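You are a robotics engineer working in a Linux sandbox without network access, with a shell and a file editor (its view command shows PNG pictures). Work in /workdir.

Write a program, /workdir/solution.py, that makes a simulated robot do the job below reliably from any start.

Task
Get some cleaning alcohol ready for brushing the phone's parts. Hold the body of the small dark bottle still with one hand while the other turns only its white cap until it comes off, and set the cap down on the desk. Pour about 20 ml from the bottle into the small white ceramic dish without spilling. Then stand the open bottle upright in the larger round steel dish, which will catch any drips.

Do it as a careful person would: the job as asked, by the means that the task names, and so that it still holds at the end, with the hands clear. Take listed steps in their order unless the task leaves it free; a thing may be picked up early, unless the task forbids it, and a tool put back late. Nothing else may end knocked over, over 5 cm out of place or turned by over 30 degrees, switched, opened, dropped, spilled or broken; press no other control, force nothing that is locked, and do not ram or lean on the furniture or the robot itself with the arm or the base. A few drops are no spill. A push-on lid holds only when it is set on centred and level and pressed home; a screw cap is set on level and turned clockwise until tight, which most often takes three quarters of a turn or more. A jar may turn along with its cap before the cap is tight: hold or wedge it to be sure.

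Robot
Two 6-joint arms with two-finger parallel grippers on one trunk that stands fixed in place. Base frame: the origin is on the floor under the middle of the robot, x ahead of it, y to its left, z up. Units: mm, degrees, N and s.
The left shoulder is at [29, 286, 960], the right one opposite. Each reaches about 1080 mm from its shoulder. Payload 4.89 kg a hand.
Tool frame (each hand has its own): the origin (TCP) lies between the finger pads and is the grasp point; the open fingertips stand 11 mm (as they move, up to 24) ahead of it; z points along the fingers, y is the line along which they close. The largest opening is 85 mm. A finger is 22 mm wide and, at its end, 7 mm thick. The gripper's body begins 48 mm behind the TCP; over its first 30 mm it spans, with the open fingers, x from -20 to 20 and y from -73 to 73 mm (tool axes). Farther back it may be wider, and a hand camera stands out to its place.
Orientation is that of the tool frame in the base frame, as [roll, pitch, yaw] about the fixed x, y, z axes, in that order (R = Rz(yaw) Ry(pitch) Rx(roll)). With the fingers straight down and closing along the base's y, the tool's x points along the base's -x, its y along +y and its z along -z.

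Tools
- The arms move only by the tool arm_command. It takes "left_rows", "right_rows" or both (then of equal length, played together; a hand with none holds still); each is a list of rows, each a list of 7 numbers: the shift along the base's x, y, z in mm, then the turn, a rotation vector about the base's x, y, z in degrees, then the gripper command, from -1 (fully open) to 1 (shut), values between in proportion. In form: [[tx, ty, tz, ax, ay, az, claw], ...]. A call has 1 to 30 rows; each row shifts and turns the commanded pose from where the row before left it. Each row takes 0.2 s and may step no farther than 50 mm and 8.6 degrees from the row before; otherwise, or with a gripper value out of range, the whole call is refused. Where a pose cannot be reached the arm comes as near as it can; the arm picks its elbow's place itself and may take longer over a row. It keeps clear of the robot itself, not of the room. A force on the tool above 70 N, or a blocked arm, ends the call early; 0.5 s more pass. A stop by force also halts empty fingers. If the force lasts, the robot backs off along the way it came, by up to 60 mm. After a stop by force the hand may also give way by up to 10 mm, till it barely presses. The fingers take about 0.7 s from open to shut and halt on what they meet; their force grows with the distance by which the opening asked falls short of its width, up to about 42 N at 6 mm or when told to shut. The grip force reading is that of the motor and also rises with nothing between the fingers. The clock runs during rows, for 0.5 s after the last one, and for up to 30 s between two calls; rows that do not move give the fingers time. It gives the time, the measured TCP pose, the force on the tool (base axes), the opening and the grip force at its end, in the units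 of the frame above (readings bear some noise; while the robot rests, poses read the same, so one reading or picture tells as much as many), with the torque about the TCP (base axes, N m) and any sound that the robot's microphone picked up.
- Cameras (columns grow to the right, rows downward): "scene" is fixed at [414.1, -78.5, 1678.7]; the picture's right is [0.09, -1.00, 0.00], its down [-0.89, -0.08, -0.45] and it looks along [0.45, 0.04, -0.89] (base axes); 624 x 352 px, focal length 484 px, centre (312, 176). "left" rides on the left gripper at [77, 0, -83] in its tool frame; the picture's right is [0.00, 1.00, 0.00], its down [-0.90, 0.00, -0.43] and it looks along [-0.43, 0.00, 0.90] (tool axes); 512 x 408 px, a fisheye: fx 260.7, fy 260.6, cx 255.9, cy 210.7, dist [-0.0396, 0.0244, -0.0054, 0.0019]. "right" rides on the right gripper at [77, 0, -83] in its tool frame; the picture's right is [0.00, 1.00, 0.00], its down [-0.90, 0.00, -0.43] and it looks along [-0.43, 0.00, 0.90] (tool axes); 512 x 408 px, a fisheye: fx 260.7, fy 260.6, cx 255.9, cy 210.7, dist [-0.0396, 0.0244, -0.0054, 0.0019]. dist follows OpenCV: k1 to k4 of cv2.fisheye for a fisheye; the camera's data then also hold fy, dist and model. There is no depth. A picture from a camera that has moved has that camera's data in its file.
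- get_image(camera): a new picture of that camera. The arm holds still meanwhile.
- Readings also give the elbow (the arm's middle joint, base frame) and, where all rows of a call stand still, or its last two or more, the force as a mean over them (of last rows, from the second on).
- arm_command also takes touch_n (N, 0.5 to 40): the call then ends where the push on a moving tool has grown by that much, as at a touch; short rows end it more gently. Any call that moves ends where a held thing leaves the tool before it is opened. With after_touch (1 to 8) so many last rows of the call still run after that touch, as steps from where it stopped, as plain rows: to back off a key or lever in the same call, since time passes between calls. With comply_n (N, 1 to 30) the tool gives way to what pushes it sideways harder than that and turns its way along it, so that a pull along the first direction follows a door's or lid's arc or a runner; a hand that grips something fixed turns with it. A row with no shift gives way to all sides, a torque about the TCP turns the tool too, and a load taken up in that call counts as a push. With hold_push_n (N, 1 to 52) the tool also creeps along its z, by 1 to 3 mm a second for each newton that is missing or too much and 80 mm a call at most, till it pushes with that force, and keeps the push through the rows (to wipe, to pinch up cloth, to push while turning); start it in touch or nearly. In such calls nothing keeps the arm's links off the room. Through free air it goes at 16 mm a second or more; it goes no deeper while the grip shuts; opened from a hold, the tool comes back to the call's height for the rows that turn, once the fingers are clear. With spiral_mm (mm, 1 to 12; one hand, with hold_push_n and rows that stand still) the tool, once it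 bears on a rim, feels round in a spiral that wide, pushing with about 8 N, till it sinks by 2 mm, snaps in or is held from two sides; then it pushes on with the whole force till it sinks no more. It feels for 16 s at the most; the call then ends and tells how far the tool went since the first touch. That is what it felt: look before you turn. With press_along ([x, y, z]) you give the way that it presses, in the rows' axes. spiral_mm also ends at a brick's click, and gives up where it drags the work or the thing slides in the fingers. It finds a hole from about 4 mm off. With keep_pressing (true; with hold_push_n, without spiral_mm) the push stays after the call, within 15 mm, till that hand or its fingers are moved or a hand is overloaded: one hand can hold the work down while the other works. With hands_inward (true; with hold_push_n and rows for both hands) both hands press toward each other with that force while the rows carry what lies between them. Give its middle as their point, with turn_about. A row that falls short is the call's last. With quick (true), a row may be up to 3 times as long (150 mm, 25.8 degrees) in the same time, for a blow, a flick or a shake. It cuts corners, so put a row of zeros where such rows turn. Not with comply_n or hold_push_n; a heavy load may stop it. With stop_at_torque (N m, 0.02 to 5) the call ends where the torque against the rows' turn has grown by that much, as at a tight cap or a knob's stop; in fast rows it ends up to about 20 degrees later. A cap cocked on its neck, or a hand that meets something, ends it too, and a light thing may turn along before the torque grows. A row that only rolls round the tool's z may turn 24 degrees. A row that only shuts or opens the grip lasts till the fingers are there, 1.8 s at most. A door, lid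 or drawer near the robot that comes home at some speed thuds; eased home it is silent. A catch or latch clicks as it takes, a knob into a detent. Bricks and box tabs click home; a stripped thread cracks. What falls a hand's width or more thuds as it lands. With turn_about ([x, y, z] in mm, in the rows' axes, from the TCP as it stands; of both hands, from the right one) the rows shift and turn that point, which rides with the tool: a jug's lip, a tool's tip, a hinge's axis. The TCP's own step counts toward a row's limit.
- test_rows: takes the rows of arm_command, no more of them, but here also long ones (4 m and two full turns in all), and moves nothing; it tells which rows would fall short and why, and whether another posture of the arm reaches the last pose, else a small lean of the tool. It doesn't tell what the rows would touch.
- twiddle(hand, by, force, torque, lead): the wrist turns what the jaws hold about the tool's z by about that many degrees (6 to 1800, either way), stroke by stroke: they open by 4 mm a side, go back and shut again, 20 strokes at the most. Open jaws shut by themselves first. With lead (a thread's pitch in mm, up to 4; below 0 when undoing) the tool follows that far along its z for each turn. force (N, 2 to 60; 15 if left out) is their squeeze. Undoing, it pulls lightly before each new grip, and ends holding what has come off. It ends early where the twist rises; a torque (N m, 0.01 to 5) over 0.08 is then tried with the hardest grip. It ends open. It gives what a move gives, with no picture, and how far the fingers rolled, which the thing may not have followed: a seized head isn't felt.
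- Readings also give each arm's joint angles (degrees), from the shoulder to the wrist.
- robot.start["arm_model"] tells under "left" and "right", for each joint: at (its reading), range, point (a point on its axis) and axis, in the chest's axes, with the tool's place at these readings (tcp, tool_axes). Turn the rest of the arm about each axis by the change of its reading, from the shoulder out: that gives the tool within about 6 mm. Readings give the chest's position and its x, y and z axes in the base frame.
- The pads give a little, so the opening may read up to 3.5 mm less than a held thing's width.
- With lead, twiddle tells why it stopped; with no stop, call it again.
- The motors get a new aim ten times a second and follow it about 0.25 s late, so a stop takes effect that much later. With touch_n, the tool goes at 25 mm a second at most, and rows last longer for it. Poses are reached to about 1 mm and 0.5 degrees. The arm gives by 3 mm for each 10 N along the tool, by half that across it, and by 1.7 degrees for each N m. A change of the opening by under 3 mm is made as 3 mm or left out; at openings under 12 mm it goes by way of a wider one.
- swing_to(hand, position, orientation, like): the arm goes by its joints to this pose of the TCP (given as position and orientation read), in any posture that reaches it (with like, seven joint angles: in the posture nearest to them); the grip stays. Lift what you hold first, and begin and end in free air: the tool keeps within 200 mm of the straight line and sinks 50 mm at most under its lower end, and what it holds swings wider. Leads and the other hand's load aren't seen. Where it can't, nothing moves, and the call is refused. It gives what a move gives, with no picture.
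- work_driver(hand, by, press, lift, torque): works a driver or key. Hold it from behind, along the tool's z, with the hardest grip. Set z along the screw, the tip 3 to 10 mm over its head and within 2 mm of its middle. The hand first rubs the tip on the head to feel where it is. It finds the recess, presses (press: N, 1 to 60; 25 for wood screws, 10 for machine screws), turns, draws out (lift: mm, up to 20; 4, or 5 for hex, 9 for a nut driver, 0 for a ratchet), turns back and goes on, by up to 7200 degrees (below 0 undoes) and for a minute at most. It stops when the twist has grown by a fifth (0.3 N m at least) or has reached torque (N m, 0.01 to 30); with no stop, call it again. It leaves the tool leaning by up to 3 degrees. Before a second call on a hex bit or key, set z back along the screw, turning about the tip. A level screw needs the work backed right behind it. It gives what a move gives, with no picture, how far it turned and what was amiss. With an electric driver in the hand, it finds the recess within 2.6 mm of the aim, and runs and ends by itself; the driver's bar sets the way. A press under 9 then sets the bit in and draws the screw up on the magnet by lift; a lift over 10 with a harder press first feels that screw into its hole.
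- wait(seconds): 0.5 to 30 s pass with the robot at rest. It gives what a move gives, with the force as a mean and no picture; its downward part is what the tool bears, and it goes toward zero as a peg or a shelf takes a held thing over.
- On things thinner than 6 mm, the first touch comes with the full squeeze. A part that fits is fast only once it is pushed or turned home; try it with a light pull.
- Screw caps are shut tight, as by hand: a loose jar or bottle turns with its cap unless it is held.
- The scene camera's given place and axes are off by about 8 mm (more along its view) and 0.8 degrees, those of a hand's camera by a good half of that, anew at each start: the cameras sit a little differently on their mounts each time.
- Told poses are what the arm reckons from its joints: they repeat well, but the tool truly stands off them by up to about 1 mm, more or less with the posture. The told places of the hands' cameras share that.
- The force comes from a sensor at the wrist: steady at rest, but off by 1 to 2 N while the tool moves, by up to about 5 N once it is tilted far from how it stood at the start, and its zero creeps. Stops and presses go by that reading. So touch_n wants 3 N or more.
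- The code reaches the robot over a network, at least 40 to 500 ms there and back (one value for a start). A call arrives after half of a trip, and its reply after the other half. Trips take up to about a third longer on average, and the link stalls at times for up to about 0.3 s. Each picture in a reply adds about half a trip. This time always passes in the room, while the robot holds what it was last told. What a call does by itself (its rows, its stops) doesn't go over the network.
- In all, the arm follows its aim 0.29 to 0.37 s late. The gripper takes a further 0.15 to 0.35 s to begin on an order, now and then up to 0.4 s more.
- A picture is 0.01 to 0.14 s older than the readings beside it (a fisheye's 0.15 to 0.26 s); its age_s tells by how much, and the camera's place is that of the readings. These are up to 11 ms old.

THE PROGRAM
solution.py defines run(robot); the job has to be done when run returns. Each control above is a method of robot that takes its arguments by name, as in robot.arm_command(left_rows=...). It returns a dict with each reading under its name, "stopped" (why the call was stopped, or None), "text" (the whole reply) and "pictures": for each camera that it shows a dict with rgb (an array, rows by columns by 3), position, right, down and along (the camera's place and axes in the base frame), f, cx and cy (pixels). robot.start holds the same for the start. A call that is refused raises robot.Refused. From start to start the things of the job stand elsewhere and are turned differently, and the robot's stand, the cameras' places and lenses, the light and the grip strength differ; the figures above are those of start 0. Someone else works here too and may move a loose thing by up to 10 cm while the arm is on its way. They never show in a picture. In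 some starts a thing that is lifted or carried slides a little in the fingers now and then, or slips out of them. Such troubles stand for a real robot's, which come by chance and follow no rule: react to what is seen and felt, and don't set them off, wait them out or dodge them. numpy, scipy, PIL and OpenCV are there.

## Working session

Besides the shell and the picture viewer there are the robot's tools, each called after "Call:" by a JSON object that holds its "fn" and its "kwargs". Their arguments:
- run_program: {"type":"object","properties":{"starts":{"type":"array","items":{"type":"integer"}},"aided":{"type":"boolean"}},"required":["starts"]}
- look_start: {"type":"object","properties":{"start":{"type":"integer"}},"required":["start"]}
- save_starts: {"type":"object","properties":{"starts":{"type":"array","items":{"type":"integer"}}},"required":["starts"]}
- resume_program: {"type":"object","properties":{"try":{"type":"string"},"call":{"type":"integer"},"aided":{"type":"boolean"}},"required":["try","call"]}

Start 0 reads:
time: 0.0
left_position: [532.8, 172.8, 1110.8]
left_orientation: [180.0, -0.1, 179.9]
left_force: [0.0, 0.0, 0.0]
left_wrist_torque: [0.0, 0.0, 0.0]
left_opening: 85.1
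left_grip_force: 0.1
left_joint angles: [13.1, 3.5, 0.0, 91.1, 94.5, 90.0, 13.0]
left_elbow: [84.0, 407.0, 1383.9]
right_position: [522.8, -202.7, 1097.2]
right_orientation: [179.9, 0.1, 179.8]
right_force: [0.0, 0.0, 0.0]
right_wrist_torque: [0.0, 0.0, 0.0]
right_opening: 85.1
right_grip_force: 0.1
right_joint angles: [10.0, 0.5, 0.0, 96.2, 96.8, 89.9, 10.1]
right_elbow: [62.0, -411.8, 1385.0]
chest position: [0.3, -0.1, 959.9]
chest axes: [[1.0, -0.0002, 0.0], [0.0002, 1.0, 0.0], [0.0, 0.0, 1.0]]
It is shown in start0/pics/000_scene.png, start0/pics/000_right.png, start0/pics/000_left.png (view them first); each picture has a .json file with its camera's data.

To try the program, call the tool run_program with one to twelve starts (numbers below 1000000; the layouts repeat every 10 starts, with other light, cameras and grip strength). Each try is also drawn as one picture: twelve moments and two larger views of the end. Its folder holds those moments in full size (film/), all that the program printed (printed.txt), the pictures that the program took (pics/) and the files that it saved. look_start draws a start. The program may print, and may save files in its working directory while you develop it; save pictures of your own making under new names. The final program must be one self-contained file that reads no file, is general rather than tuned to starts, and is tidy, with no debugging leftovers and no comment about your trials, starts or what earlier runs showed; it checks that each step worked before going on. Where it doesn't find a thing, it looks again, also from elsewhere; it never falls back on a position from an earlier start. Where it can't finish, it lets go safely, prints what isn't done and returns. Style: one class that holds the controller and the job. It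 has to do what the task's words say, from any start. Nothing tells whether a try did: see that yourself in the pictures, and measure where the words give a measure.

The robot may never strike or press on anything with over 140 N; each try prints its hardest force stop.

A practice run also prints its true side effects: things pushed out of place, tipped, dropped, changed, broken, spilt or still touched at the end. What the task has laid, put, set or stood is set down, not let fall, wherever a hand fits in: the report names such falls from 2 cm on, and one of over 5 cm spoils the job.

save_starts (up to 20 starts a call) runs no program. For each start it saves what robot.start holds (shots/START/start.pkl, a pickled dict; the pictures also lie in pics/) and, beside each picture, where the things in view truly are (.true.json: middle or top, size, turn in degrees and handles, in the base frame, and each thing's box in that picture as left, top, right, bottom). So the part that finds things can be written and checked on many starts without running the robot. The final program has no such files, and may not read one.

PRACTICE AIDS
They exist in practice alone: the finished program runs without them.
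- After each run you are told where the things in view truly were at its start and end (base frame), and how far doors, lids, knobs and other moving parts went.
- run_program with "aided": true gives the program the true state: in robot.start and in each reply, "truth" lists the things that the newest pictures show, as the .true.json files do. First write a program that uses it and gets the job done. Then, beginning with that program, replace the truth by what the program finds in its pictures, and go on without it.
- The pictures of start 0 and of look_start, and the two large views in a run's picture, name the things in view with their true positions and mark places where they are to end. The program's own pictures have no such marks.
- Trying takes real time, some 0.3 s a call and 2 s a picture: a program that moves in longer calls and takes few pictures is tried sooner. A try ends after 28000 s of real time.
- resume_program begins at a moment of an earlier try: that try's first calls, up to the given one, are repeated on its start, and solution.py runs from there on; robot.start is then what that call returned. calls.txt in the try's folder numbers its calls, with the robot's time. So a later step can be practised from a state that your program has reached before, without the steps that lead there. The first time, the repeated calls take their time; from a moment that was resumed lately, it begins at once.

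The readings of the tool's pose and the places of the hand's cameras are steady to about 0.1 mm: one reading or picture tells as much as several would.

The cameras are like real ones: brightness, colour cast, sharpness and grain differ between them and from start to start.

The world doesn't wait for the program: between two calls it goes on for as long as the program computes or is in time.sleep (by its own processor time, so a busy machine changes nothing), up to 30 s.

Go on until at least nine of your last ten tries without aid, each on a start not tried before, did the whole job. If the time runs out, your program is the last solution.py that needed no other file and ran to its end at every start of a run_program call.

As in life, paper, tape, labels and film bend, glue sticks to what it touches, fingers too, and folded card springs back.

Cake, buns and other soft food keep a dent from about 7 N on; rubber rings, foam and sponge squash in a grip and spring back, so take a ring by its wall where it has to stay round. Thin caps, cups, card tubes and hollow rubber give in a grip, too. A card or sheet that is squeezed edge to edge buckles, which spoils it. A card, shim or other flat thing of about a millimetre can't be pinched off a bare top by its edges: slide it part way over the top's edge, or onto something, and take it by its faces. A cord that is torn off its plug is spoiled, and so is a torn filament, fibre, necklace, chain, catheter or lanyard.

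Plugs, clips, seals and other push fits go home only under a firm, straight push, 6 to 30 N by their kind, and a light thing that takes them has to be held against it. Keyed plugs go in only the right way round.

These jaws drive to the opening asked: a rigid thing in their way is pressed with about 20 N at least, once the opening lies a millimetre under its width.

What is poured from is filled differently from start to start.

```bash
cd /workdir; ls -laR . | head -50; cat start0/pics/*.json; nproc; free -g; python3 -V
```

```text
.:
total 16
drwxr-xr-x  4 agent agent 4096 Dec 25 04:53 .
drwxr-xr-x 22 root  root  4096 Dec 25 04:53 ..
drwxr-xr-x  2 agent agent 4096 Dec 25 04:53 pics
drwxr-xr-x  3 agent agent 4096 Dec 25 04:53 start0

./pics:
total 8
drwxr-xr-x 2 agent agent 4096 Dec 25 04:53 .
drwxr-xr-x 4 agent agent 4096 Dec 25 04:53 ..

./start0:
total 12
drwxr-xr-x 3 agent agent 4096 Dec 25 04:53 .
drwxr-xr-x 4 agent agent 4096 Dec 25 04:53 ..
drwxr-xr-x 2 agent agent 4096 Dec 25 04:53 pics

./start0/pics:
total 896
drwxr-xr-x 2 agent agent   4096 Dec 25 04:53 .
drwxr-xr-x 3 agent agent   4096 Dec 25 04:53 ..
-rw-r--r-- 1 agent agent    270 Jan  1  1970 000_left.json
-rw-r--r-- 1 agent agent 241686 Jan  1  1970 000_left.png
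-rw-r--r-- 1 agent agent    269 Jan  1  1970 000_right.json
-rw-r--r-- 1 agent agent 305632 Jan  1  1970 000_right.png
-rw-r--r-- 1 agent agent    196 Jan  1  1970 000_scene.json
-rw-r--r-- 1 agent agent 341889 Jan  1  1970 000_scene.png
{"position": [456.0, 173.5, 1194.0], "right": [0.0008, 1.0, 0.0022], "down": [0.9037, -0.0016, 0.4281], "along": [0.4281, 0.0016, -0.9037], "f": 260.7, "cx": 255.9, "cy": 210.7, "fy": 260.6, "dist": [-0.0396, 0.0244, -0.0054, 0.0019], "model": "fisheye", "age_s": 0.164}{"position": [445.5, -202.1, 1180.1], "right": [0.003, 1.0, 0.0025], "down": [0.9026, -0.0038, 0.4306], "along": [0.4306, 0.001, -0.9026], "f": 260.7, "cx": 255.9, "cy": 210.7, "fy": 260.6, "dist": [-0.0396, 0.0244, -0.0054, 0.0019], "model": "fisheye", "age_s": 0.195}{"position": [414.1, -78.5, 1678.7], "right": [0.0942, -0.9956, 0.0], "down": [-0.8898, -0.0842, -0.4485], "along": [0.4465, 0.0422, -0.8938], "f": 483.6, "cx": 312.0, "cy": 176.0, "age_s": 0.041}2
               total        used        free      shared  buff/cache   available
Mem:               3           0           3           0           0           3
Swap:              0           0           0
Python 3.13.15
```

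View /workdir/start0/pics/000_scene.png

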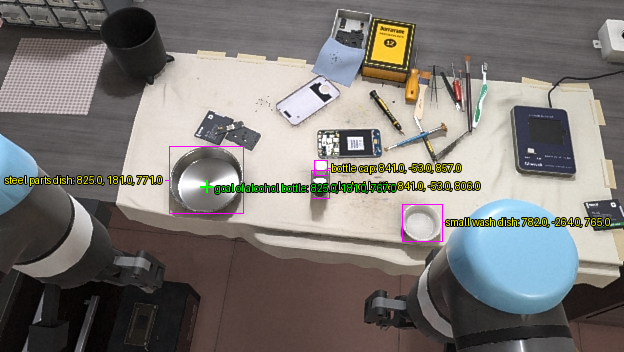

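View /workdir/start0/pics/000_left.png

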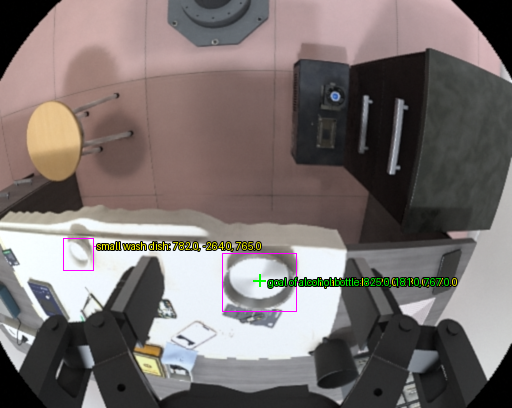

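View /workdir/start0/pics/000_right.png

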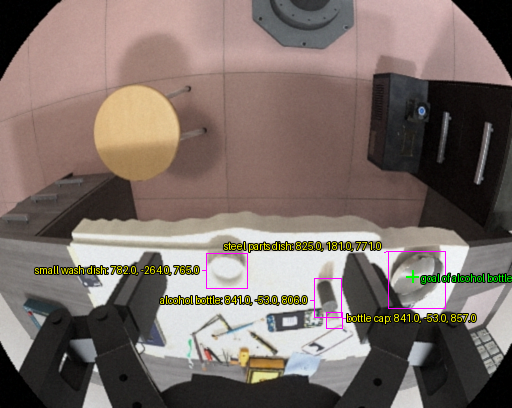

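Call:
{"fn": "save_starts", "kwargs": {"starts": [0,1,2,3,4,5,6,7,8,9,10,11,12,13,14,15,16,17,18,19]}}

```text
shots/0: start.pkl, pics/000_scene.true.json, pics/000_right.true.json, pics/000_left.true.json
shots/1: start.pkl, pics/000_scene.true.json, pics/000_right.true.json, pics/000_left.true.json
shots/2: start.pkl, pics/000_scene.true.json, pics/000_right.true.json, pics/000_left.true.json
shots/3: start.pkl, pics/000_scene.true.json, pics/000_right.true.json, pics/000_left.true.json
shots/4: start.pkl, pics/000_scene.true.json, pics/000_right.true.json, pics/000_left.true.json
shots/5: start.pkl, pics/000_scene.true.json, pics/000_right.true.json, pics/000_left.true.json
shots/6: start.pkl, pics/000_scene.true.json, pics/000_right.true.json, pics/000_left.true.json
shots/7: start.pkl, pics/000_scene.true.json, pics/000_right.true.json, pics/000_left.true.json
shots/8: start.pkl, pics/000_scene.true.json, pics/000_right.true.json, pics/000_left.true.json
shots/9: start.pkl, pics/000_scene.true.json, pics/000_right.true.json, pics/000_left.true.json
shots/10: start.pkl, pics/000_scene.true.json, pics/000_right.true.json, pics/000_left.true.json
shots/11: start.pkl, pics/000_scene.true.json, pics/000_right.true.json, pics/000_left.true.json
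shots/12: start.pkl, pics/000_scene.true.json, pics/000_right.true.json, pics/000_left.true.json
shots/13: start.pkl, pics/000_scene.true.json, pics/000_right.true.json, pics/000_left.true.json
shots/14: start.pkl, pics/000_scene.true.json, pics/000_right.true.json, pics/000_left.true.json
shots/15: start.pkl, pics/000_scene.true.json, pics/000_right.true.json, pics/000_left.true.json
shots/16: start.pkl, pics/000_scene.true.json, pics/000_right.true.json, pics/000_left.true.json
shots/17: start.pkl, pics/000_scene.true.json, pics/000_right.true.json, pics/000_left.true.json
shots/18: start.pkl, pics/000_scene.true.json, pics/000_right.true.json, pics/000_left.true.json
shots/19: start.pkl, pics/000_scene.true.json, pics/000_right.true.json, pics/000_left.true.json
```

```bash
cd /workdir; ls shots/0 shots/0/pics; cat shots/0/pics/000_scene.true.json; echo; python3 -c "
import pickle
s=pickle.load(open('shots/0/start.pkl','rb'))
for k,v in s.items():
    if k=='pictures':
        for c,p in v.items(): print(c,{a:(b if a!='rgb' else b.shape) for a,b in p.items()})
    else: print(k,v)
"
```

```text
shots/0:
pics
start.pkl

shots/0/pics:
000_left.json
000_left.png
000_left.true.json
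000_right.json
000_right.png
000_right.true.json
000_scene.json
000_scene.png
000_scene.true.json
{"time_s": 0.0, "things": [{"name": "alcohol bottle", "centre": [841.0, -53.0, 806.0], "size": [35.0, 35.0, 113.0], "yaw": 113.0, "tilt": 0, "foot_top_z": [750.0, 863.0], "box": [311, 170, 329, 198]}, {"name": "small wash dish", "centre": [782.0, -264.0, 765.0], "size": [80.0, 78.0, 29.0], "yaw": -15.0, "tilt": 0, "foot_top_z": [750.0, 779.0], "box": [402, 204, 442, 241]}, {"name": "steel parts dish", "centre": [825.0, 181.0, 771.0], "size": [150.0, 146.0, 42.0], "yaw": 18.0, "tilt": 0, "foot_top_z": [750.0, 792.0], "box": [169, 146, 243, 213]}, {"name": "bottle cap", "centre": [841.0, -53.0, 857.0], "size": [24.0, 24.0, 18.0], "yaw": 113.0, "tilt": 0, "foot_top_z": [848.0, 866.0], "box": [314, 160, 327, 175]}]}
stopped None
text time: 0.0
left_position: [532.8, 172.8, 1110.8]
left_orientation: [180.0, -0.1, 179.9]
left_force: [0.0, 0.0, 0.0]
left_wrist_torque: [0.0, 0.0, 0.0]
left_opening: 85.1
left_grip_force: 0.1
left_joint angles: [13.1, 3.5, 0.0, 91.1, 94.5, 90.0, 13.0]
left_elbow: [84.0, 407.0, 1383.9]
right_position: [522.8, -202.7, 1097.2]
right_orientation: [179.9, 0.1, 179.8]
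right_force: [0.0, 0.0, 0.0]
right_wrist_torque: [0.0, 0.0, 0.0]
right_opening: 85.1
right_grip_force: 0.1
right_joint angles: [10.0, 0.5, 0.0, 96.2, 96.8, 89.9, 10.1]
right_elbow: [62.0, -411.8, 1385.0]
chest position: [0.3, -0.1, 959.9]
chest axes: [[1.0, -0.0002, 0.0], [0.0002, 1.0, 0.0], [0.0, 0.0, 1.0]]
time 0.0
left_position [532.8, 172.8, 1110.8]
left_orientation [180.0, -0.1, 179.9]
left_force [0.0, 0.0, 0.0]
left_wrist_torque [0.0, 0.0, 0.0]
left_opening 85.1
left_grip_force 0.1
left_joint angles [13.1, 3.5, 0.0, 91.1, 94.5, 90.0, 13.0]
left_elbow [84.0, 407.0, 1383.9]
right_position [522.8, -202.7, 1097.2]
right_orientation [179.9, 0.1, 179.8]
right_force [0.0, 0.0, 0.0]
right_wrist_torque [0.0, 0.0, 0.0]
right_opening 85.1
right_grip_force 0.1
right_joint angles [10.0, 0.5, 0.0, 96.2, 96.8, 89.9, 10.1]
right_elbow [62.0, -411.8, 1385.0]
chest position [0.3, -0.1, 959.9]
chest axes [[1.0, -0.0002, 0.0], [0.0002, 1.0, 0.0], [0.0, 0.0, 1.0]]
scene {'position': array([ 414.1,  -78.5, 1678.7]), 'right': array([ 0.0942, -0.9956,  0.    ]), 'down': array([-0.8898, -0.0842, -0.4485]), 'along': array([ 0.4465,  0.0422, -0.8938]), 'f': 483.6, 'cx': 312.0, 'cy': 176.0, 'age_s': 0.041, 'rgb': (352, 624, 3)}
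right {'position': array([ 445.5, -202.1, 1180.1]), 'right': array([0.003 , 1.    , 0.0025]), 'down': array([ 0.9026, -0.0038,  0.4306]), 'along': array([ 0.4306,  0.001 , -0.9026]), 'f': 260.7, 'cx': 255.9, 'cy': 210.7, 'fy': 260.6, 'dist': array([-0.0396,  0.0244, -0.0054,  0.0019]), 'model': 'fisheye', 'age_s': 0.195, 'rgb': (408, 512, 3)}
left {'position': array([ 456. ,  173.5, 1194. ]), 'right': array([8.0e-04, 1.0e+00, 2.2e-03]), 'down': array([ 0.9037, -0.0016,  0.4281]), 'along': array([ 0.4281,  0.0016, -0.9037]), 'f': 260.7, 'cx': 255.9, 'cy': 210.7, 'fy': 260.6, 'dist': array([-0.0396,  0.0244, -0.0054,  0.0019]), 'model': 'fisheye', 'age_s': 0.164, 'rgb': (408, 512, 3)}
arm_model {'left': {'at': [13.05, 3.46, 0.0, 91.12, 94.51, 90.01, 12.98], 'range': [[-170.0, 170.0], [-95.0, 112.0], [0.0, 0.0], [2.0, 164.0], [-66.0, 273.0], [-170.0, 170.0], [-175.0, 175.0]], 'point': [[60.0, 420.0, 0.0], [28.8, 285.6, 0.0], [28.8, 285.6, 0.0], [83.4, 407.4, 424.2], [464.1, 319.1, 392.9], [435.4, 195.4, 392.9], [532.7, 172.9, 292.8]], 'axis': [[0.0, 0.0, -1.0], [0.2258, 0.9742, 0.0], [0.0, 0.0, 0.0], [0.2258, 0.9742, 0.0], [-0.2258, -0.9742, 0.0], [0.9742, -0.2258, -0.0013], [0.0012, -0.0005, 1.0]], 'slides': [False, False, False, False, False, False, False], 'tcp': [532.5, 173.0, 150.7], 'tool_axes': [[-1.0, 0.0012, 0.0012], [0.0012, 1.0, 0.0005], [-0.0012, 0.0005, -1.0]]}, 'right': {'at': [9.95, 0.5, 0.0, 96.19, 96.8, 89.95, 10.14], 'range': [[-170.0, 170.0], [-95.0, 112.0], [0.0, 0.0], [2.0, 164.0], [-66.0, 273.0], [-170.0, 170.0], [-175.0, 175.0]], 'point': [[60.0, -420.0, 0.0], [36.2, -284.1, 0.0], [36.2, -284.1, 0.0], [62.4, -412.5, 425.0], [445.9, -345.2, 379.3], [424.0, -220.1, 379.3], [522.6, -202.7, 279.5]], 'axis': [[0.0, 0.0, 1.0], [-0.1728, 0.985, 0.0], [0.0, 0.0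, 0.0], [-0.1728, 0.985, 0.0], [0.1728, -0.985, 0.0], [-0.985, -0.1728, -0.0018], [0.0017, 0.0012, -1.0]], 'slides': [False, False, False, False, False, False, False], 'tcp': [522.9, -202.5, 137.4], 'tool_axes': [[-1.0, 0.0033, -0.0017], [0.0033, 1.0, 0.0012], [0.0017, 0.0012, -1.0]]}}
```

```bash
cd /workdir; python3 -c "
import pickle,json
for i in range(20):
    s=pickle.load(open(f'shots/{i}/start.pkl','rb'))
    T={}
    for c in ['scene','left','right']:
        for t in json.load(open(f'shots/{i}/pics/000_{c}.true.json'))['things']: T.setdefault(t['name'],t)
    print(i,s['left_position'],s['right_position'],s['chest position'],s['chest axes'][0],s['pictures']['scene']['position'],s['pictures']['scene']['along'],s['pictures']['scene']['f'])
    for n,t in T.items(): print('    ',n,t['centre'],t['size'],t['yaw'],t['foot_top_z'],t['box'])
"
python3 -c "
from PIL import Image
W=Image.new('RGB',(624*3,352*4))
for i in range(12):
    W.paste(Image.open(f'/workdir/shots/{i}/pics/000_scene.png'),(624*(i%3),352*(i//3)))
W.save('/workdir/m.png')
"
```

```text
0 [532.8, 172.8, 1110.8] [522.8, -202.7, 1097.2] [0.3, -0.1, 959.9] [1.0, -0.0002, 0.0] [ 414.1  -78.5 1678.7] [ 0.4465  0.0422 -0.8938] 483.6
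     alcohol bottle [841.0, -53.0, 806.0] [35.0, 35.0, 113.0] 113.0 [750.0, 863.0] [311, 170, 329, 198]
     small wash dish [782.0, -264.0, 765.0] [80.0, 78.0, 29.0] -15.0 [750.0, 779.0] [402, 204, 442, 241]
     steel parts dish [825.0, 181.0, 771.0] [150.0, 146.0, 42.0] 18.0 [750.0, 792.0] [169, 146, 243, 213]
     bottle cap [841.0, -53.0, 857.0] [24.0, 24.0, 18.0] 113.0 [848.0, 866.0] [314, 160, 327, 175]
1 [575.4, 152.5, 1075.4] [514.7, -295.6, 1102.0] [0.1, 0.0, 960.1] [1.0, -0.0002, 0.0] [ 598.1  252.3 1792.5] [ 0.1921 -0.2673 -0.9443] 326.4
     alcohol bottle [860.0, -130.0, 806.0] [35.0, 35.0, 113.0] 110.0 [750.0, 863.0] [307, 140, 318, 157]
     small wash dish [839.0, -331.0, 765.0] [80.0, 78.0, 29.0] -82.0 [750.0, 779.0] [339, 101, 362, 122]
     steel parts dish [879.0, 324.0, 771.0] [150.0, 146.0, 42.0] -174.0 [750.0, 792.0] [191, 232, 242, 284]
2 [640.5, 262.6, 1096.7] [640.8, -277.1, 1052.2] [-0.0, 0.0, 959.9] [1.0, -0.0002, 0.0] [ 721.    87.5 1765.1] [-0.0308 -0.1    -0.9945] 361.3
     alcohol bottle [762.0, -42.0, 806.0] [35.0, 35.0, 113.0] -130.0 [750.0, 863.0] [275, 167, 290, 182]
     small wash dish [826.0, -213.0, 765.0] [80.0, 78.0, 29.0] 60.0 [750.0, 779.0] [230, 109, 258, 137]
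     steel parts dish [819.0, 242.0, 771.0] [150.0, 146.0, 42.0] -75.0 [750.0, 792.0] [263, 255, 320, 314]
     bottle cap [762.0, -42.0, 857.0] [24.0, 24.0, 18.0] -130.0 [848.0, 866.0] [276, 167, 286, 177]
     metal spudger [981.0, -280.0, 754.0] [146.0, 11.0, 6.0] -158.0 [749.0, 758.0] [165, 103, 208, 134]
3 [592.3, 174.6, 1035.1] [512.6, -358.3, 1035.3] [0.2, -0.1, 960.1] [1.0, 0.0, 0.0] [ 984.4    3.6 1706. ] [-0.3339 -0.1431 -0.9317] 404.7
     alcohol bottle [841.0, -153.0, 806.0] [35.0, 35.0, 113.0] -39.0 [750.0, 863.0] [268, 226, 285, 248]
     small wash dish [858.0, -343.0, 765.0] [80.0, 78.0, 29.0] 96.0 [750.0, 779.0] [186, 198, 219, 230]
     steel parts dish [871.0, 64.0, 771.0] [150.0, 146.0, 42.0] 112.0 [750.0, 792.0] [326, 253, 394, 323]
     bottle cap [841.0, -153.0, 857.0] [24.0, 24.0, 18.0] -39.0 [848.0, 866.0] [268, 224, 280, 236]
4 [526.5, 192.2, 1013.1] [672.7, -350.6, 1086.6] [0.0, -0.1, 959.9] [1.0, -0.0002, 0.0] [ 375.7  -84.4 1731.9] [ 4.393e-01  5.000e-04 -8.983e-01] 483.6
     alcohol bottle [818.0, -46.0, 806.0] [35.0, 35.0, 113.0] -2.0 [750.0, 863.0] [286, 171, 304, 198]
     small wash dish [837.0, -354.0, 765.0] [80.0, 78.0, 29.0] 84.0 [750.0, 779.0] [418, 160, 454, 193]
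     steel parts dish [810.0, 191.0, 771.0] [150.0, 146.0, 42.0] -72.0 [750.0, 792.0] [149, 157, 219, 221]
     bottle cap [818.0, -46.0, 857.0] [24.0, 24.0, 18.0] -2.0 [848.0, 866.0] [288, 162, 300, 176]Traceback (most recent call last):
  File "<string>", line 9, in <module>
    for n,t in T.items(): print('    ',n,t['centre'],t['size'],t['yaw'],t['foot_top_z'],t['box'])
                                                     ~^^^^^^^^
KeyError: 'size'
```

View /workdir/m.png

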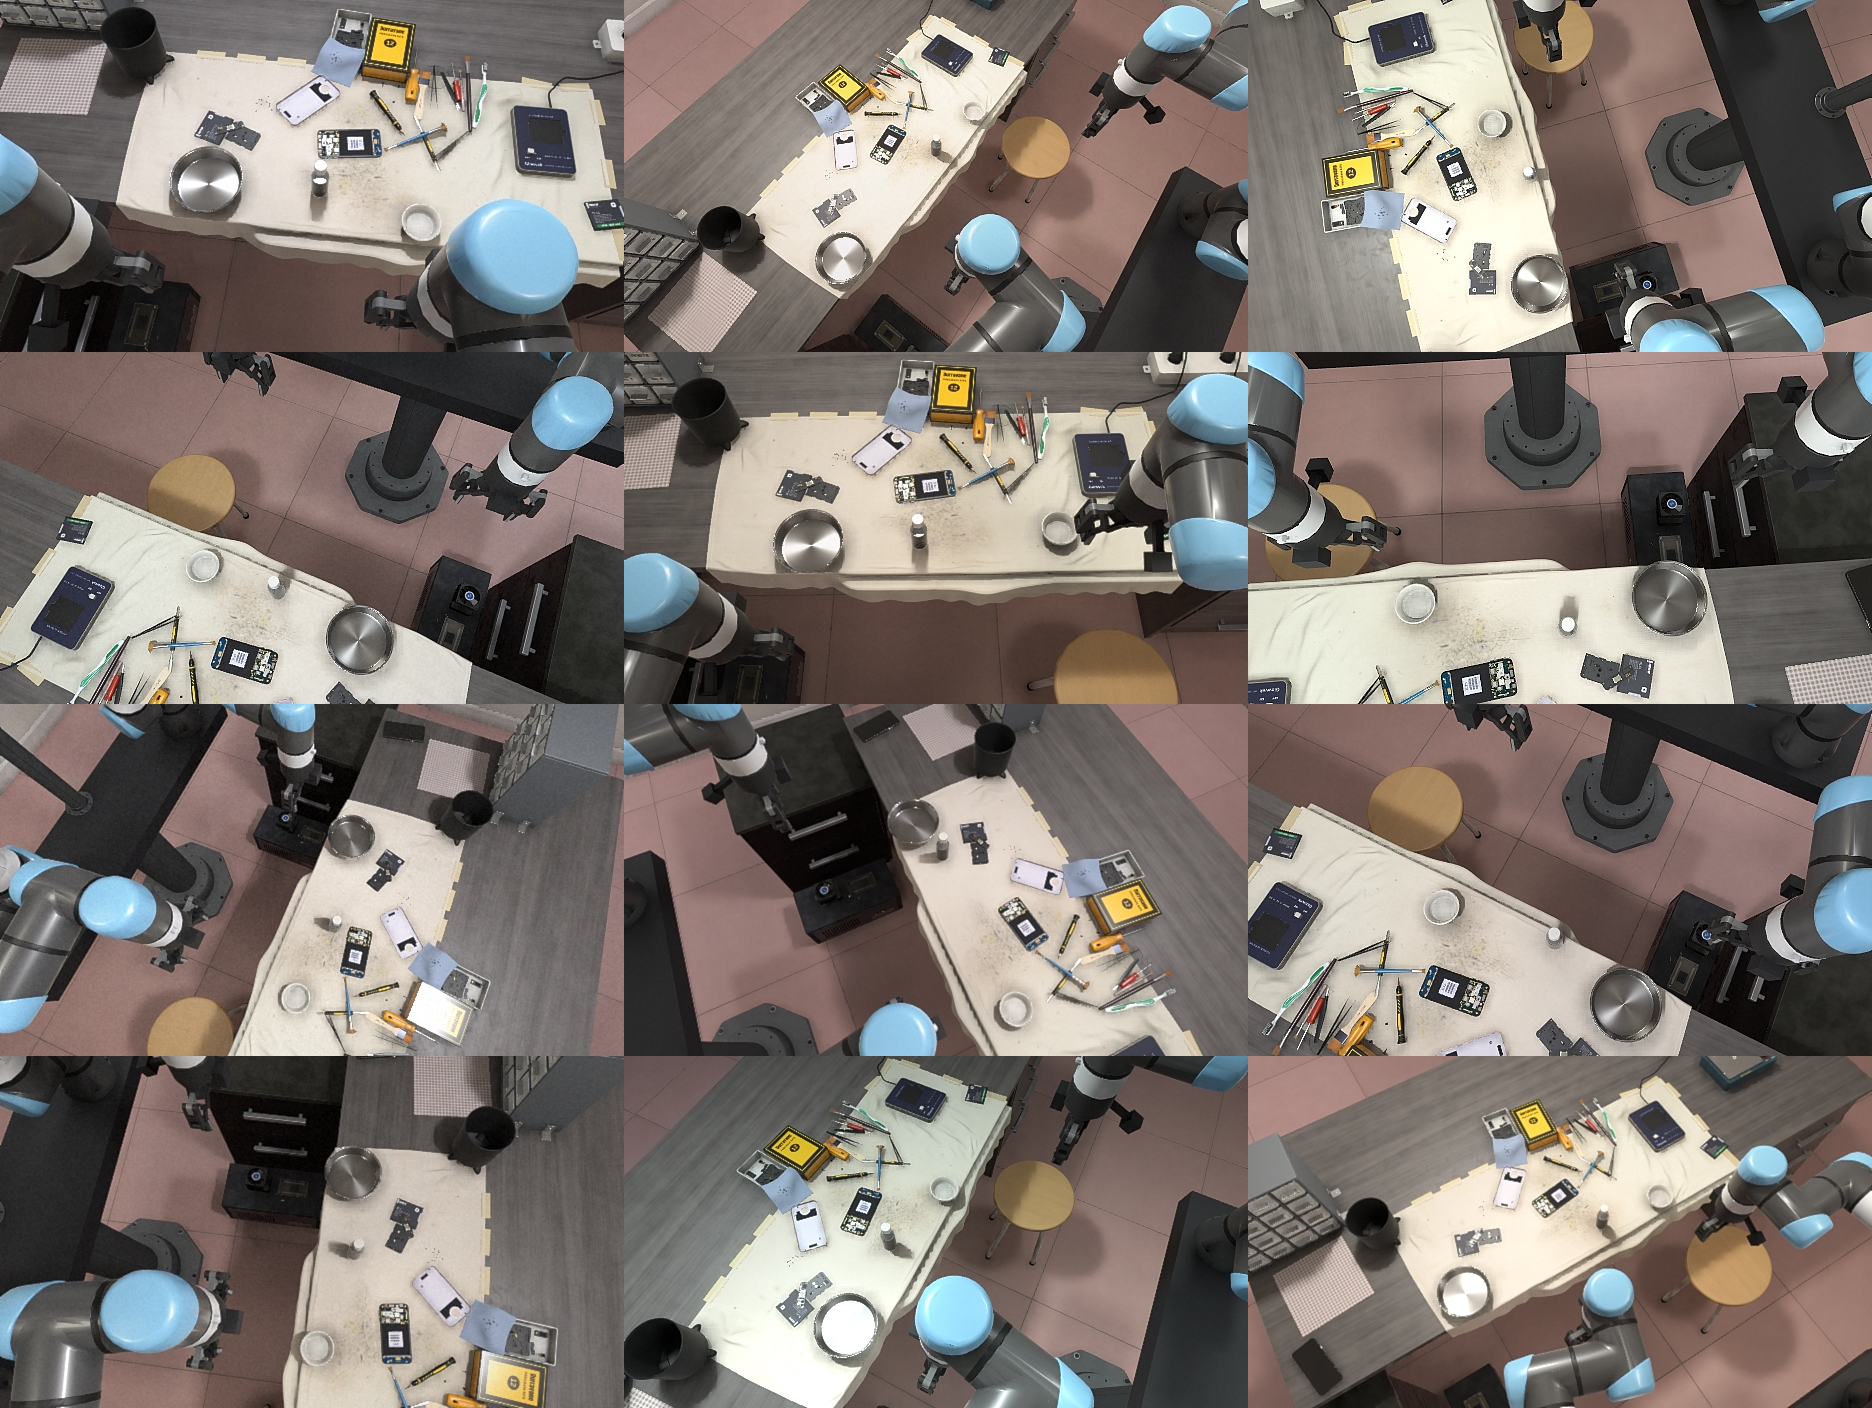

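```bash
cd /workdir; python3 -c "
import pickle,json
for i in range(20):
    s=pickle.load(open(f'shots/{i}/start.pkl','rb'))
    T={}
    for c in ['scene','left','right']:
        for t in json.load(open(f'shots/{i}/pics/000_{c}.true.json'))['things']: T.setdefault(t['name'],t)
    print(i,s['left_position'],s['left_orientation'],s['right_position'],s['right_orientation'],s['pictures']['scene']['position'],s['pictures']['scene']['f'],s['pictures']['left']['f'],s['pictures']['right']['f'])
    for n,t in T.items(): print('    ',n,t.get('centre'),t.get('size'),t.get('yaw'),t.get('foot_top_z'), '' if 'size' in t else t)
"

```

```text
0 [532.8, 172.8, 1110.8] [180.0, -0.1, 179.9] [522.8, -202.7, 1097.2] [179.9, 0.1, 179.8] [ 414.1  -78.5 1678.7] 483.6 260.7 260.7
     alcohol bottle [841.0, -53.0, 806.0] [35.0, 35.0, 113.0] 113.0 [750.0, 863.0] 
     small wash dish [782.0, -264.0, 765.0] [80.0, 78.0, 29.0] -15.0 [750.0, 779.0] 
     steel parts dish [825.0, 181.0, 771.0] [150.0, 146.0, 42.0] 18.0 [750.0, 792.0] 
     bottle cap [841.0, -53.0, 857.0] [24.0, 24.0, 18.0] 113.0 [848.0, 866.0] 
1 [575.4, 152.5, 1075.4] [-179.9, 0.0, 180.0] [514.7, -295.6, 1102.0] [-180.0, 0.0, -180.0] [ 598.1  252.3 1792.5] 326.4 260.7 260.7
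     alcohol bottle [860.0, -130.0, 806.0] [35.0, 35.0, 113.0] 110.0 [750.0, 863.0] 
     small wash dish [839.0, -331.0, 765.0] [80.0, 78.0, 29.0] -82.0 [750.0, 779.0] 
     steel parts dish [879.0, 324.0, 771.0] [150.0, 146.0, 42.0] -174.0 [750.0, 792.0] 
2 [640.5, 262.6, 1096.7] [180.0, 0.0, -180.0] [640.8, -277.1, 1052.2] [-180.0, 0.0, 179.9] [ 721.    87.5 1765.1] 361.3 260.7 260.7
     alcohol bottle [762.0, -42.0, 806.0] [35.0, 35.0, 113.0] -130.0 [750.0, 863.0] 
     small wash dish [826.0, -213.0, 765.0] [80.0, 78.0, 29.0] 60.0 [750.0, 779.0] 
     steel parts dish [819.0, 242.0, 771.0] [150.0, 146.0, 42.0] -75.0 [750.0, 792.0] 
     bottle cap [762.0, -42.0, 857.0] [24.0, 24.0, 18.0] -130.0 [848.0, 866.0] 
     metal spudger [981.0, -280.0, 754.0] [146.0, 11.0, 6.0] -158.0 [749.0, 758.0] 
3 [592.3, 174.6, 1035.1] [180.0, 0.0, 180.0] [512.6, -358.3, 1035.3] [179.9, -0.1, 180.0] [ 984.4    3.6 1706. ] 404.7 260.7 260.7
     alcohol bottle [841.0, -153.0, 806.0] [35.0, 35.0, 113.0] -39.0 [750.0, 863.0] 
     small wash dish [858.0, -343.0, 765.0] [80.0, 78.0, 29.0] 96.0 [750.0, 779.0] 
     steel parts dish [871.0, 64.0, 771.0] [150.0, 146.0, 42.0] 112.0 [750.0, 792.0] 
     bottle cap [841.0, -153.0, 857.0] [24.0, 24.0, 18.0] -39.0 [848.0, 866.0] 
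4 [526.5, 192.2, 1013.1] [180.0, 0.1, -180.0] [672.7, -350.6, 1086.6] [-180.0, 0.0, 179.9] [ 375.7  -84.4 1731.9] 483.6 260.7 260.7
     alcohol bottle [818.0, -46.0, 806.0] [35.0, 35.0, 113.0] -2.0 [750.0, 863.0] 
     small wash dish [837.0, -354.0, 765.0] [80.0, 78.0, 29.0] 84.0 [750.0, 779.0] 
     steel parts dish [810.0, 191.0, 771.0] [150.0, 146.0, 42.0] -72.0 [750.0, 792.0] 
     bottle cap [818.0, -46.0, 857.0] [24.0, 24.0, 18.0] -2.0 [848.0, 866.0] 
     charger switch [975.0, -449.0, 770.0] None None None {'name': 'charger switch', 'centre': [975.0, -449.0, 770.0], 'handles': [[975.0, -449.0, 772.0]], 'moves': 'slides', 'axis': [0.01, -1.0, 0.0], 'now': 0.0, 'shut_open': [0.0, 14.0], 'box': [465, 121, 472, 126]}
5 [655.8, 319.7, 1103.7] [179.8, -0.1, -179.9] [693.8, -311.4, 1029.6] [180.0, 0.0, -180.0] [ 895.3   -2.6 1743.3] 483.6 260.7 260.7
     alcohol bottle [820.0, 22.0, 806.0] [35.0, 35.0, 113.0] -78.0 [750.0, 863.0] 
     small wash dish [751.0, -277.0, 765.0] [80.0, 78.0, 29.0] 71.0 [750.0, 779.0] 
     steel parts dish [776.0, 228.0, 771.0] [150.0, 146.0, 42.0] 84.0 [750.0, 792.0] 
     metal spudger [931.0, -330.0, 754.0] [146.0, 11.0, 6.0] -158.0 [749.0, 758.0] 
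     curved tweezers [921.0, -380.0, 758.0] [128.0, 6.0, 15.0] 138.0 [748.0, 768.0] 
     blue double brush [938.0, -303.0, 759.0] [152.0, 27.0, 8.0] -63.0 [748.0, 770.0] 
     curved tweezers leg [930.0, -379.0, 756.0] None None None {'name': 'curved tweezers leg', 'centre': [930.0, -379.0, 756.0], 'moves': 'turns', 'axis': [-0.1, -0.16, 0.98], 'pivot': [961.0, -411.0, 754.0], 'now': -0.0, 'shut_open': [0.0, 6.0], 'box': [112, 321, 139, 352]}
     opened phone [912.0, -157.0, 753.0] [142.0, 72.0, 6.0] -82.0 [750.0, 756.0] 
     bottle cap [820.0, 22.0, 857.0] [24.0, 24.0, 18.0] -78.0 [848.0, 866.0] 
     precision screwdriver [994.0, -243.0, 757.0] [128.0, 14.0, 14.0] -144.0 [749.0, 765.0] 
     charger switch [925.0, -549.0, 770.0] None None None {'name': 'charger switch', 'centre': [925.0, -549.0, 770.0], 'handles': [[925.0, -549.0, 772.0]], 'moves': 'slides', 'axis': [0.01, -1.0, 0.0], 'now': 0.0, 'shut_open': [0.0, 14.0]}
6 [623.0, 176.8, 1014.4] [-180.0, 0.0, -180.0] [558.0, -247.6, 1056.1] [180.0, 0.0, -179.9] [ 820.1 -256.5 1739.6] 331.0 260.7 260.7
     alcohol bottle [826.0, -62.0, 806.0] [35.0, 35.0, 113.0] -102.0 [750.0, 863.0] 
     small wash dish [796.0, -291.0, 765.0] [80.0, 78.0, 29.0] -112.0 [750.0, 779.0] 
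     steel parts dish [774.0, 224.0, 771.0] [150.0, 146.0, 42.0] 7.0 [750.0, 792.0] 
     bottle cap [826.0, -62.0, 857.0] [24.0, 24.0, 18.0] -102.0 [848.0, 866.0] 
     black board cover [904.0, 130.0, 752.0] [48.0, 70.0, 4.0] 159.0 [750.0, 754.0] 
     speaker module [921.0, 166.0, 757.0] [19.0, 69.0, 3.0] 26.0 [753.0, 761.0] 
     old phone battery [920.0, 200.0, 753.0] [73.0, 64.0, 5.0] -16.0 [750.0, 755.0] 
7 [566.8, 305.3, 1077.6] [-179.9, 0.0, 179.8] [639.2, -211.1, 1032.6] [-180.0, 0.0, 180.0] [ 662.4 -240.  1752.6] 380.5 260.7 260.7
     alcohol bottle [902.0, 218.0, 806.0] [35.0, 35.0, 113.0] 113.0 [750.0, 863.0] 
     small wash dish [882.0, -239.0, 765.0] [80.0, 78.0, 29.0] 100.0 [750.0, 779.0] 
     steel parts dish [866.0, 340.0, 771.0] [150.0, 146.0, 42.0] 82.0 [750.0, 792.0] 
     bottle cap [902.0, 218.0, 857.0] [24.0, 24.0, 18.0] 113.0 [848.0, 866.0] 
8 [684.8, 385.8, 1040.6] [-180.0, 0.0, -179.9] [542.7, -141.0, 1088.5] [-180.0, -0.1, 179.9] [ 901.   168.1 1738.3] 433.3 260.7 260.7
     alcohol bottle [770.0, 90.0, 806.0] [35.0, 35.0, 113.0] -60.0 [750.0, 863.0] 
     small wash dish [817.0, -170.0, 765.0] [80.0, 78.0, 29.0] -164.0 [750.0, 779.0] 
     steel parts dish [825.0, 283.0, 771.0] [150.0, 146.0, 42.0] -104.0 [750.0, 792.0] 
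     bottle cap [770.0, 90.0, 857.0] [24.0, 24.0, 18.0] -60.0 [848.0, 866.0] 
     old phone battery [970.0, 250.0, 753.0] [73.0, 64.0, 5.0] -16.0 [750.0, 755.0] 
     speaker module [971.0, 215.0, 757.0] [19.0, 69.0, 3.0] 26.0 [753.0, 761.0] 
     black board cover [954.0, 180.0, 752.0] [48.0, 70.0, 4.0] 159.0 [750.0, 754.0] 
9 [519.1, 211.5, 1071.9] [-180.0, 0.0, 180.0] [610.8, -181.8, 1072.1] [-180.0, 0.0, -180.0] [ 762.9 -184.1 1713.4] 383.9 260.7 260.7
     alcohol bottle [843.0, 27.0, 806.0] [35.0, 35.0, 113.0] -67.0 [750.0, 863.0] 
     small wash dish [778.0, -215.0, 765.0] [80.0, 78.0, 29.0] -108.0 [750.0, 779.0] 
     steel parts dish [817.0, 234.0, 771.0] [150.0, 146.0, 42.0] -93.0 [750.0, 792.0] 
     bottle cap [843.0, 27.0, 857.0] [24.0, 24.0, 18.0] -67.0 [848.0, 866.0] 
10 [587.7, 159.3, 1025.7] [-180.0, -0.1, 180.0] [542.5, -286.1, 1092.4] [180.0, 0.0, 180.0] [ 566.7  242.4 1680.4] 372.2 260.7 260.7
     alcohol bottle [841.0, -53.0, 806.0] [35.0, 35.0, 113.0] 113.0 [750.0, 863.0] 
     small wash dish [782.0, -264.0, 765.0] [80.0, 78.0, 29.0] -15.0 [750.0, 779.0] 
     steel parts dish [825.0, 181.0, 771.0] [150.0, 146.0, 42.0] 18.0 [750.0, 792.0] 
     bottle cap [841.0, -53.0, 857.0] [24.0, 24.0, 18.0] 113.0 [848.0, 866.0] 
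11 [548.0, 116.5, 1092.5] [-180.0, 0.0, -180.0] [605.3, -263.0, 1062.5] [-180.0, 0.0, 180.0] [ 407.5  296.2 2097.4] 483.6 260.7 260.7
     alcohol bottle [860.0, -130.0, 806.0] [35.0, 35.0, 113.0] 110.0 [750.0, 863.0] 
     small wash dish [839.0, -331.0, 765.0] [80.0, 78.0, 29.0] -82.0 [750.0, 779.0] 
     steel parts dish [879.0, 324.0, 771.0] [150.0, 146.0, 42.0] -174.0 [750.0, 792.0] 
     bottle cap [860.0, -130.0, 857.0] [24.0, 24.0, 18.0] 110.0 [848.0, 866.0] 
12 [650.9, 322.3, 1017.8] [-179.8, 0.1, 180.0] [515.0, -221.0, 1087.5] [-180.0, 0.0, 180.0] [ 536.2  302.8 1702.8] 396.6 260.7 260.7
     alcohol bottle [762.0, -42.0, 806.0] [35.0, 35.0, 113.0] -130.0 [750.0, 863.0] 
     small wash dish [826.0, -213.0, 765.0] [80.0, 78.0, 29.0] 60.0 [750.0, 779.0] 
     steel parts dish [819.0, 242.0, 771.0] [150.0, 146.0, 42.0] -75.0 [750.0, 792.0] 
     bottle cap [762.0, -42.0, 857.0] [24.0, 24.0, 18.0] -130.0 [848.0, 866.0] 
     old phone battery [970.0, 200.0, 753.0] [73.0, 64.0, 5.0] -16.0 [750.0, 755.0] 
     speaker module [971.0, 165.0, 757.0] [19.0, 69.0, 3.0] 26.0 [753.0, 761.0] 
     black board cover [954.0, 130.0, 752.0] [48.0, 70.0, 4.0] 159.0 [750.0, 754.0] 
13 [536.1, 164.3, 1024.0] [180.0, 0.0, -180.0] [471.9, -303.0, 1103.1] [180.0, 0.0, 179.9] [ 532.4  126.4 1699.1] 419.9 260.7 260.7
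     alcohol bottle [841.0, -153.0, 806.0] [35.0, 35.0, 113.0] -39.0 [750.0, 863.0] 
     small wash dish [858.0, -343.0, 765.0] [80.0, 78.0, 29.0] 96.0 [750.0, 779.0] 
     steel parts dish [871.0, 64.0, 771.0] [150.0, 146.0, 42.0] 112.0 [750.0, 792.0] 
14 [628.2, 274.6, 1023.7] [180.0, 0.1, -179.9] [672.7, -300.6, 1051.8] [180.0, 0.1, 180.0] [ 893.3 -105.4 1779. ] 481.5 260.7 260.7
     alcohol bottle [818.0, -46.0, 806.0] [35.0, 35.0, 113.0] -2.0 [750.0, 863.0] 
     small wash dish [837.0, -354.0, 765.0] [80.0, 78.0, 29.0] 84.0 [750.0, 779.0] 
     steel parts dish [810.0, 191.0, 771.0] [150.0, 146.0, 42.0] -72.0 [750.0, 792.0] 
     bottle cap [818.0, -46.0, 857.0] [24.0, 24.0, 18.0] -2.0 [848.0, 866.0] 
     curved tweezers [971.0, -280.0, 758.0] [128.0, 6.0, 15.0] 138.0 [748.0, 768.0] 
     curved tweezers leg [980.0, -279.0, 756.0] None None None {'name': 'curved tweezers leg', 'centre': [980.0, -279.0, 756.0], 'moves': 'turns', 'axis': [-0.1, -0.16, 0.98], 'pivot': [1011.0, -311.0, 754.0], 'now': -0.0, 'shut_open': [0.0, 6.0], 'box': [229, 320, 248, 352]}
     metal spudger [981.0, -230.0, 754.0] [146.0, 11.0, 6.0] -158.0 [749.0, 758.0] 
     black board cover [954.0, 180.0, 752.0] [48.0, 70.0, 4.0] 159.0 [750.0, 754.0] 
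     old phone battery [970.0, 250.0, 753.0] [73.0, 64.0, 5.0] -16.0 [750.0, 755.0] 
     speaker module [971.0, 215.0, 757.0] [19.0, 69.0, 3.0] 26.0 [753.0, 761.0] 
     charger switch [975.0, -449.0, 770.0] None None None {'name': 'charger switch', 'centre': [975.0, -449.0, 770.0], 'handles': [[975.0, -449.0, 772.0]], 'moves': 'slides', 'axis': [0.01, -1.0, 0.0], 'now': 0.0, 'shut_open': [0.0, 14.0]}
     blue double brush [988.0, -203.0, 759.0] [152.0, 27.0, 8.0] -63.0 [748.0, 770.0] 
15 [539.0, 288.4, 1060.5] [179.9, 0.0, -180.0] [573.2, -249.2, 1028.1] [180.0, -0.1, 179.9] [ 807.1  123.1 1747.3] 397.9 260.7 260.7
     alcohol bottle [820.0, 22.0, 806.0] [35.0, 35.0, 113.0] -78.0 [750.0, 863.0] 
     small wash dish [751.0, -277.0, 765.0] [80.0, 78.0, 29.0] 71.0 [750.0, 779.0] 
     steel parts dish [776.0, 228.0, 771.0] [150.0, 146.0, 42.0] 84.0 [750.0, 792.0] 
     bottle cap [820.0, 22.0, 857.0] [24.0, 24.0, 18.0] -78.0 [848.0, 866.0] 
     opened phone [912.0, -157.0, 753.0] [142.0, 72.0, 6.0] -82.0 [750.0, 756.0] 
16 [599.9, 253.0, 1037.3] [180.0, 0.1, -180.0] [606.7, -269.7, 1026.9] [-180.0, -0.1, -180.0] [ 395.4  -90.4 1725. ] 483.6 260.7 260.7
     alcohol bottle [826.0, -62.0, 806.0] [35.0, 35.0, 113.0] -102.0 [750.0, 863.0] 
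     small wash dish [796.0, -291.0, 765.0] [80.0, 78.0, 29.0] -112.0 [750.0, 779.0] 
     steel parts dish [774.0, 224.0, 771.0] [150.0, 146.0, 42.0] 7.0 [750.0, 792.0] 
     bottle cap [826.0, -62.0, 857.0] [24.0, 24.0, 18.0] -102.0 [848.0, 866.0] 
     metal spudger [931.0, -280.0, 754.0] [146.0, 11.0, 6.0] -158.0 [749.0, 758.0] 
     curved tweezers [921.0, -330.0, 758.0] [128.0, 6.0, 15.0] 138.0 [748.0, 768.0] 
     curved tweezers leg [930.0, -329.0, 756.0] None None None {'name': 'curved tweezers leg', 'centre': [930.0, -329.0, 756.0], 'moves': 'turns', 'axis': [-0.1, -0.16, 0.98], 'pivot': [961.0, -361.0, 754.0], 'now': -0.0, 'shut_open': [0.0, 6.0]}
     blue double brush [938.0, -253.0, 759.0] [152.0, 27.0, 8.0] -63.0 [748.0, 770.0] 
     old phone battery [920.0, 200.0, 753.0] [73.0, 64.0, 5.0] -16.0 [750.0, 755.0] 
     black board cover [904.0, 130.0, 752.0] [48.0, 70.0, 4.0] 159.0 [750.0, 754.0] 
     speaker module [921.0, 166.0, 757.0] [19.0, 69.0, 3.0] 26.0 [753.0, 761.0] 
     opened phone [912.0, -107.0, 753.0] [142.0, 72.0, 6.0] -82.0 [750.0, 756.0] 
17 [681.7, 379.6, 1076.4] [-180.0, 0.0, -180.0] [620.1, -113.1, 1022.7] [-179.9, -0.1, 179.9] [ 520.   -68.1 1752.5] 483.6 260.7 260.7
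     alcohol bottle [902.0, 218.0, 806.0] [35.0, 35.0, 113.0] 113.0 [750.0, 863.0] 
     small wash dish [882.0, -239.0, 765.0] [80.0, 78.0, 29.0] 100.0 [750.0, 779.0] 
     steel parts dish [866.0, 340.0, 771.0] [150.0, 146.0, 42.0] 82.0 [750.0, 792.0] 
     bottle cap [902.0, 218.0, 857.0] [24.0, 24.0, 18.0] 113.0 [848.0, 866.0] 
18 [640.1, 395.2, 1021.3] [180.0, 0.0, 180.0] [608.6, -174.0, 1082.3] [-179.9, 0.0, 179.9] [ 618.3  120.4 1761.1] 418.3 260.7 260.7
     alcohol bottle [770.0, 90.0, 806.0] [35.0, 35.0, 113.0] -60.0 [750.0, 863.0] 
     small wash dish [817.0, -170.0, 765.0] [80.0, 78.0, 29.0] -164.0 [750.0, 779.0] 
     steel parts dish [825.0, 283.0, 771.0] [150.0, 146.0, 42.0] -104.0 [750.0, 792.0] 
     bottle cap [770.0, 90.0, 857.0] [24.0, 24.0, 18.0] -60.0 [848.0, 866.0] 
     old phone battery [970.0, 250.0, 753.0] [73.0, 64.0, 5.0] -16.0 [750.0, 755.0] 
19 [698.6, 248.8, 1013.8] [-180.0, 0.1, 179.9] [535.1, -164.7, 1019.9] [179.9, 0.0, -179.9] [ 879.6   39.5 2079. ] 483.6 260.7 260.7
     alcohol bottle [843.0, 27.0, 806.0] [35.0, 35.0, 113.0] -67.0 [750.0, 863.0] 
     small wash dish [778.0, -215.0, 765.0] [80.0, 78.0, 29.0] -108.0 [750.0, 779.0] 
     steel parts dish [817.0, 234.0, 771.0] [150.0, 146.0, 42.0] -93.0 [750.0, 792.0] 
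     bottle cap [843.0, 27.0, 857.0] [24.0, 24.0, 18.0] -67.0 [848.0, 866.0] 
     old phone battery [970.0, 150.0, 753.0] [73.0, 64.0, 5.0] -16.0 [750.0, 755.0] 
     speaker module [971.0, 115.0, 757.0] [19.0, 69.0, 3.0] 26.0 [753.0, 761.0] 
     black board cover [954.0, 80.0, 752.0] [48.0, 70.0, 4.0] 159.0 [750.0, 754.0] 
```

```bash
cd /workdir; python3 -c "
from PIL import Image
import json
W=Image.new('RGB',(300*6,300*4))
for k,i in enumerate([0,4,5,6,7,8,9,10]):
    im=Image.open(f'/workdir/shots/{i}/pics/000_scene.png')
    T={t['name']:t for t in json.load(open(f'shots/{i}/pics/000_scene.true.json'))['things']}
    for j,n in enumerate(['alcohol bottle','small wash dish','steel parts dish']):
        if n not in T: continue
        b=T[n]['box']; cx=(b[0]+b[2])/2; cy=(b[1]+b[3])/2; r=30 if j<2 else 50
        W.paste(im.crop((cx-r,cy-r,cx+r,cy+r)).resize((300,300),Image.BICUBIC),(300*(j+3*(k%2)),300*(k//2)))
W.save('/workdir/m.png')
"
```

```text
(no output)
```

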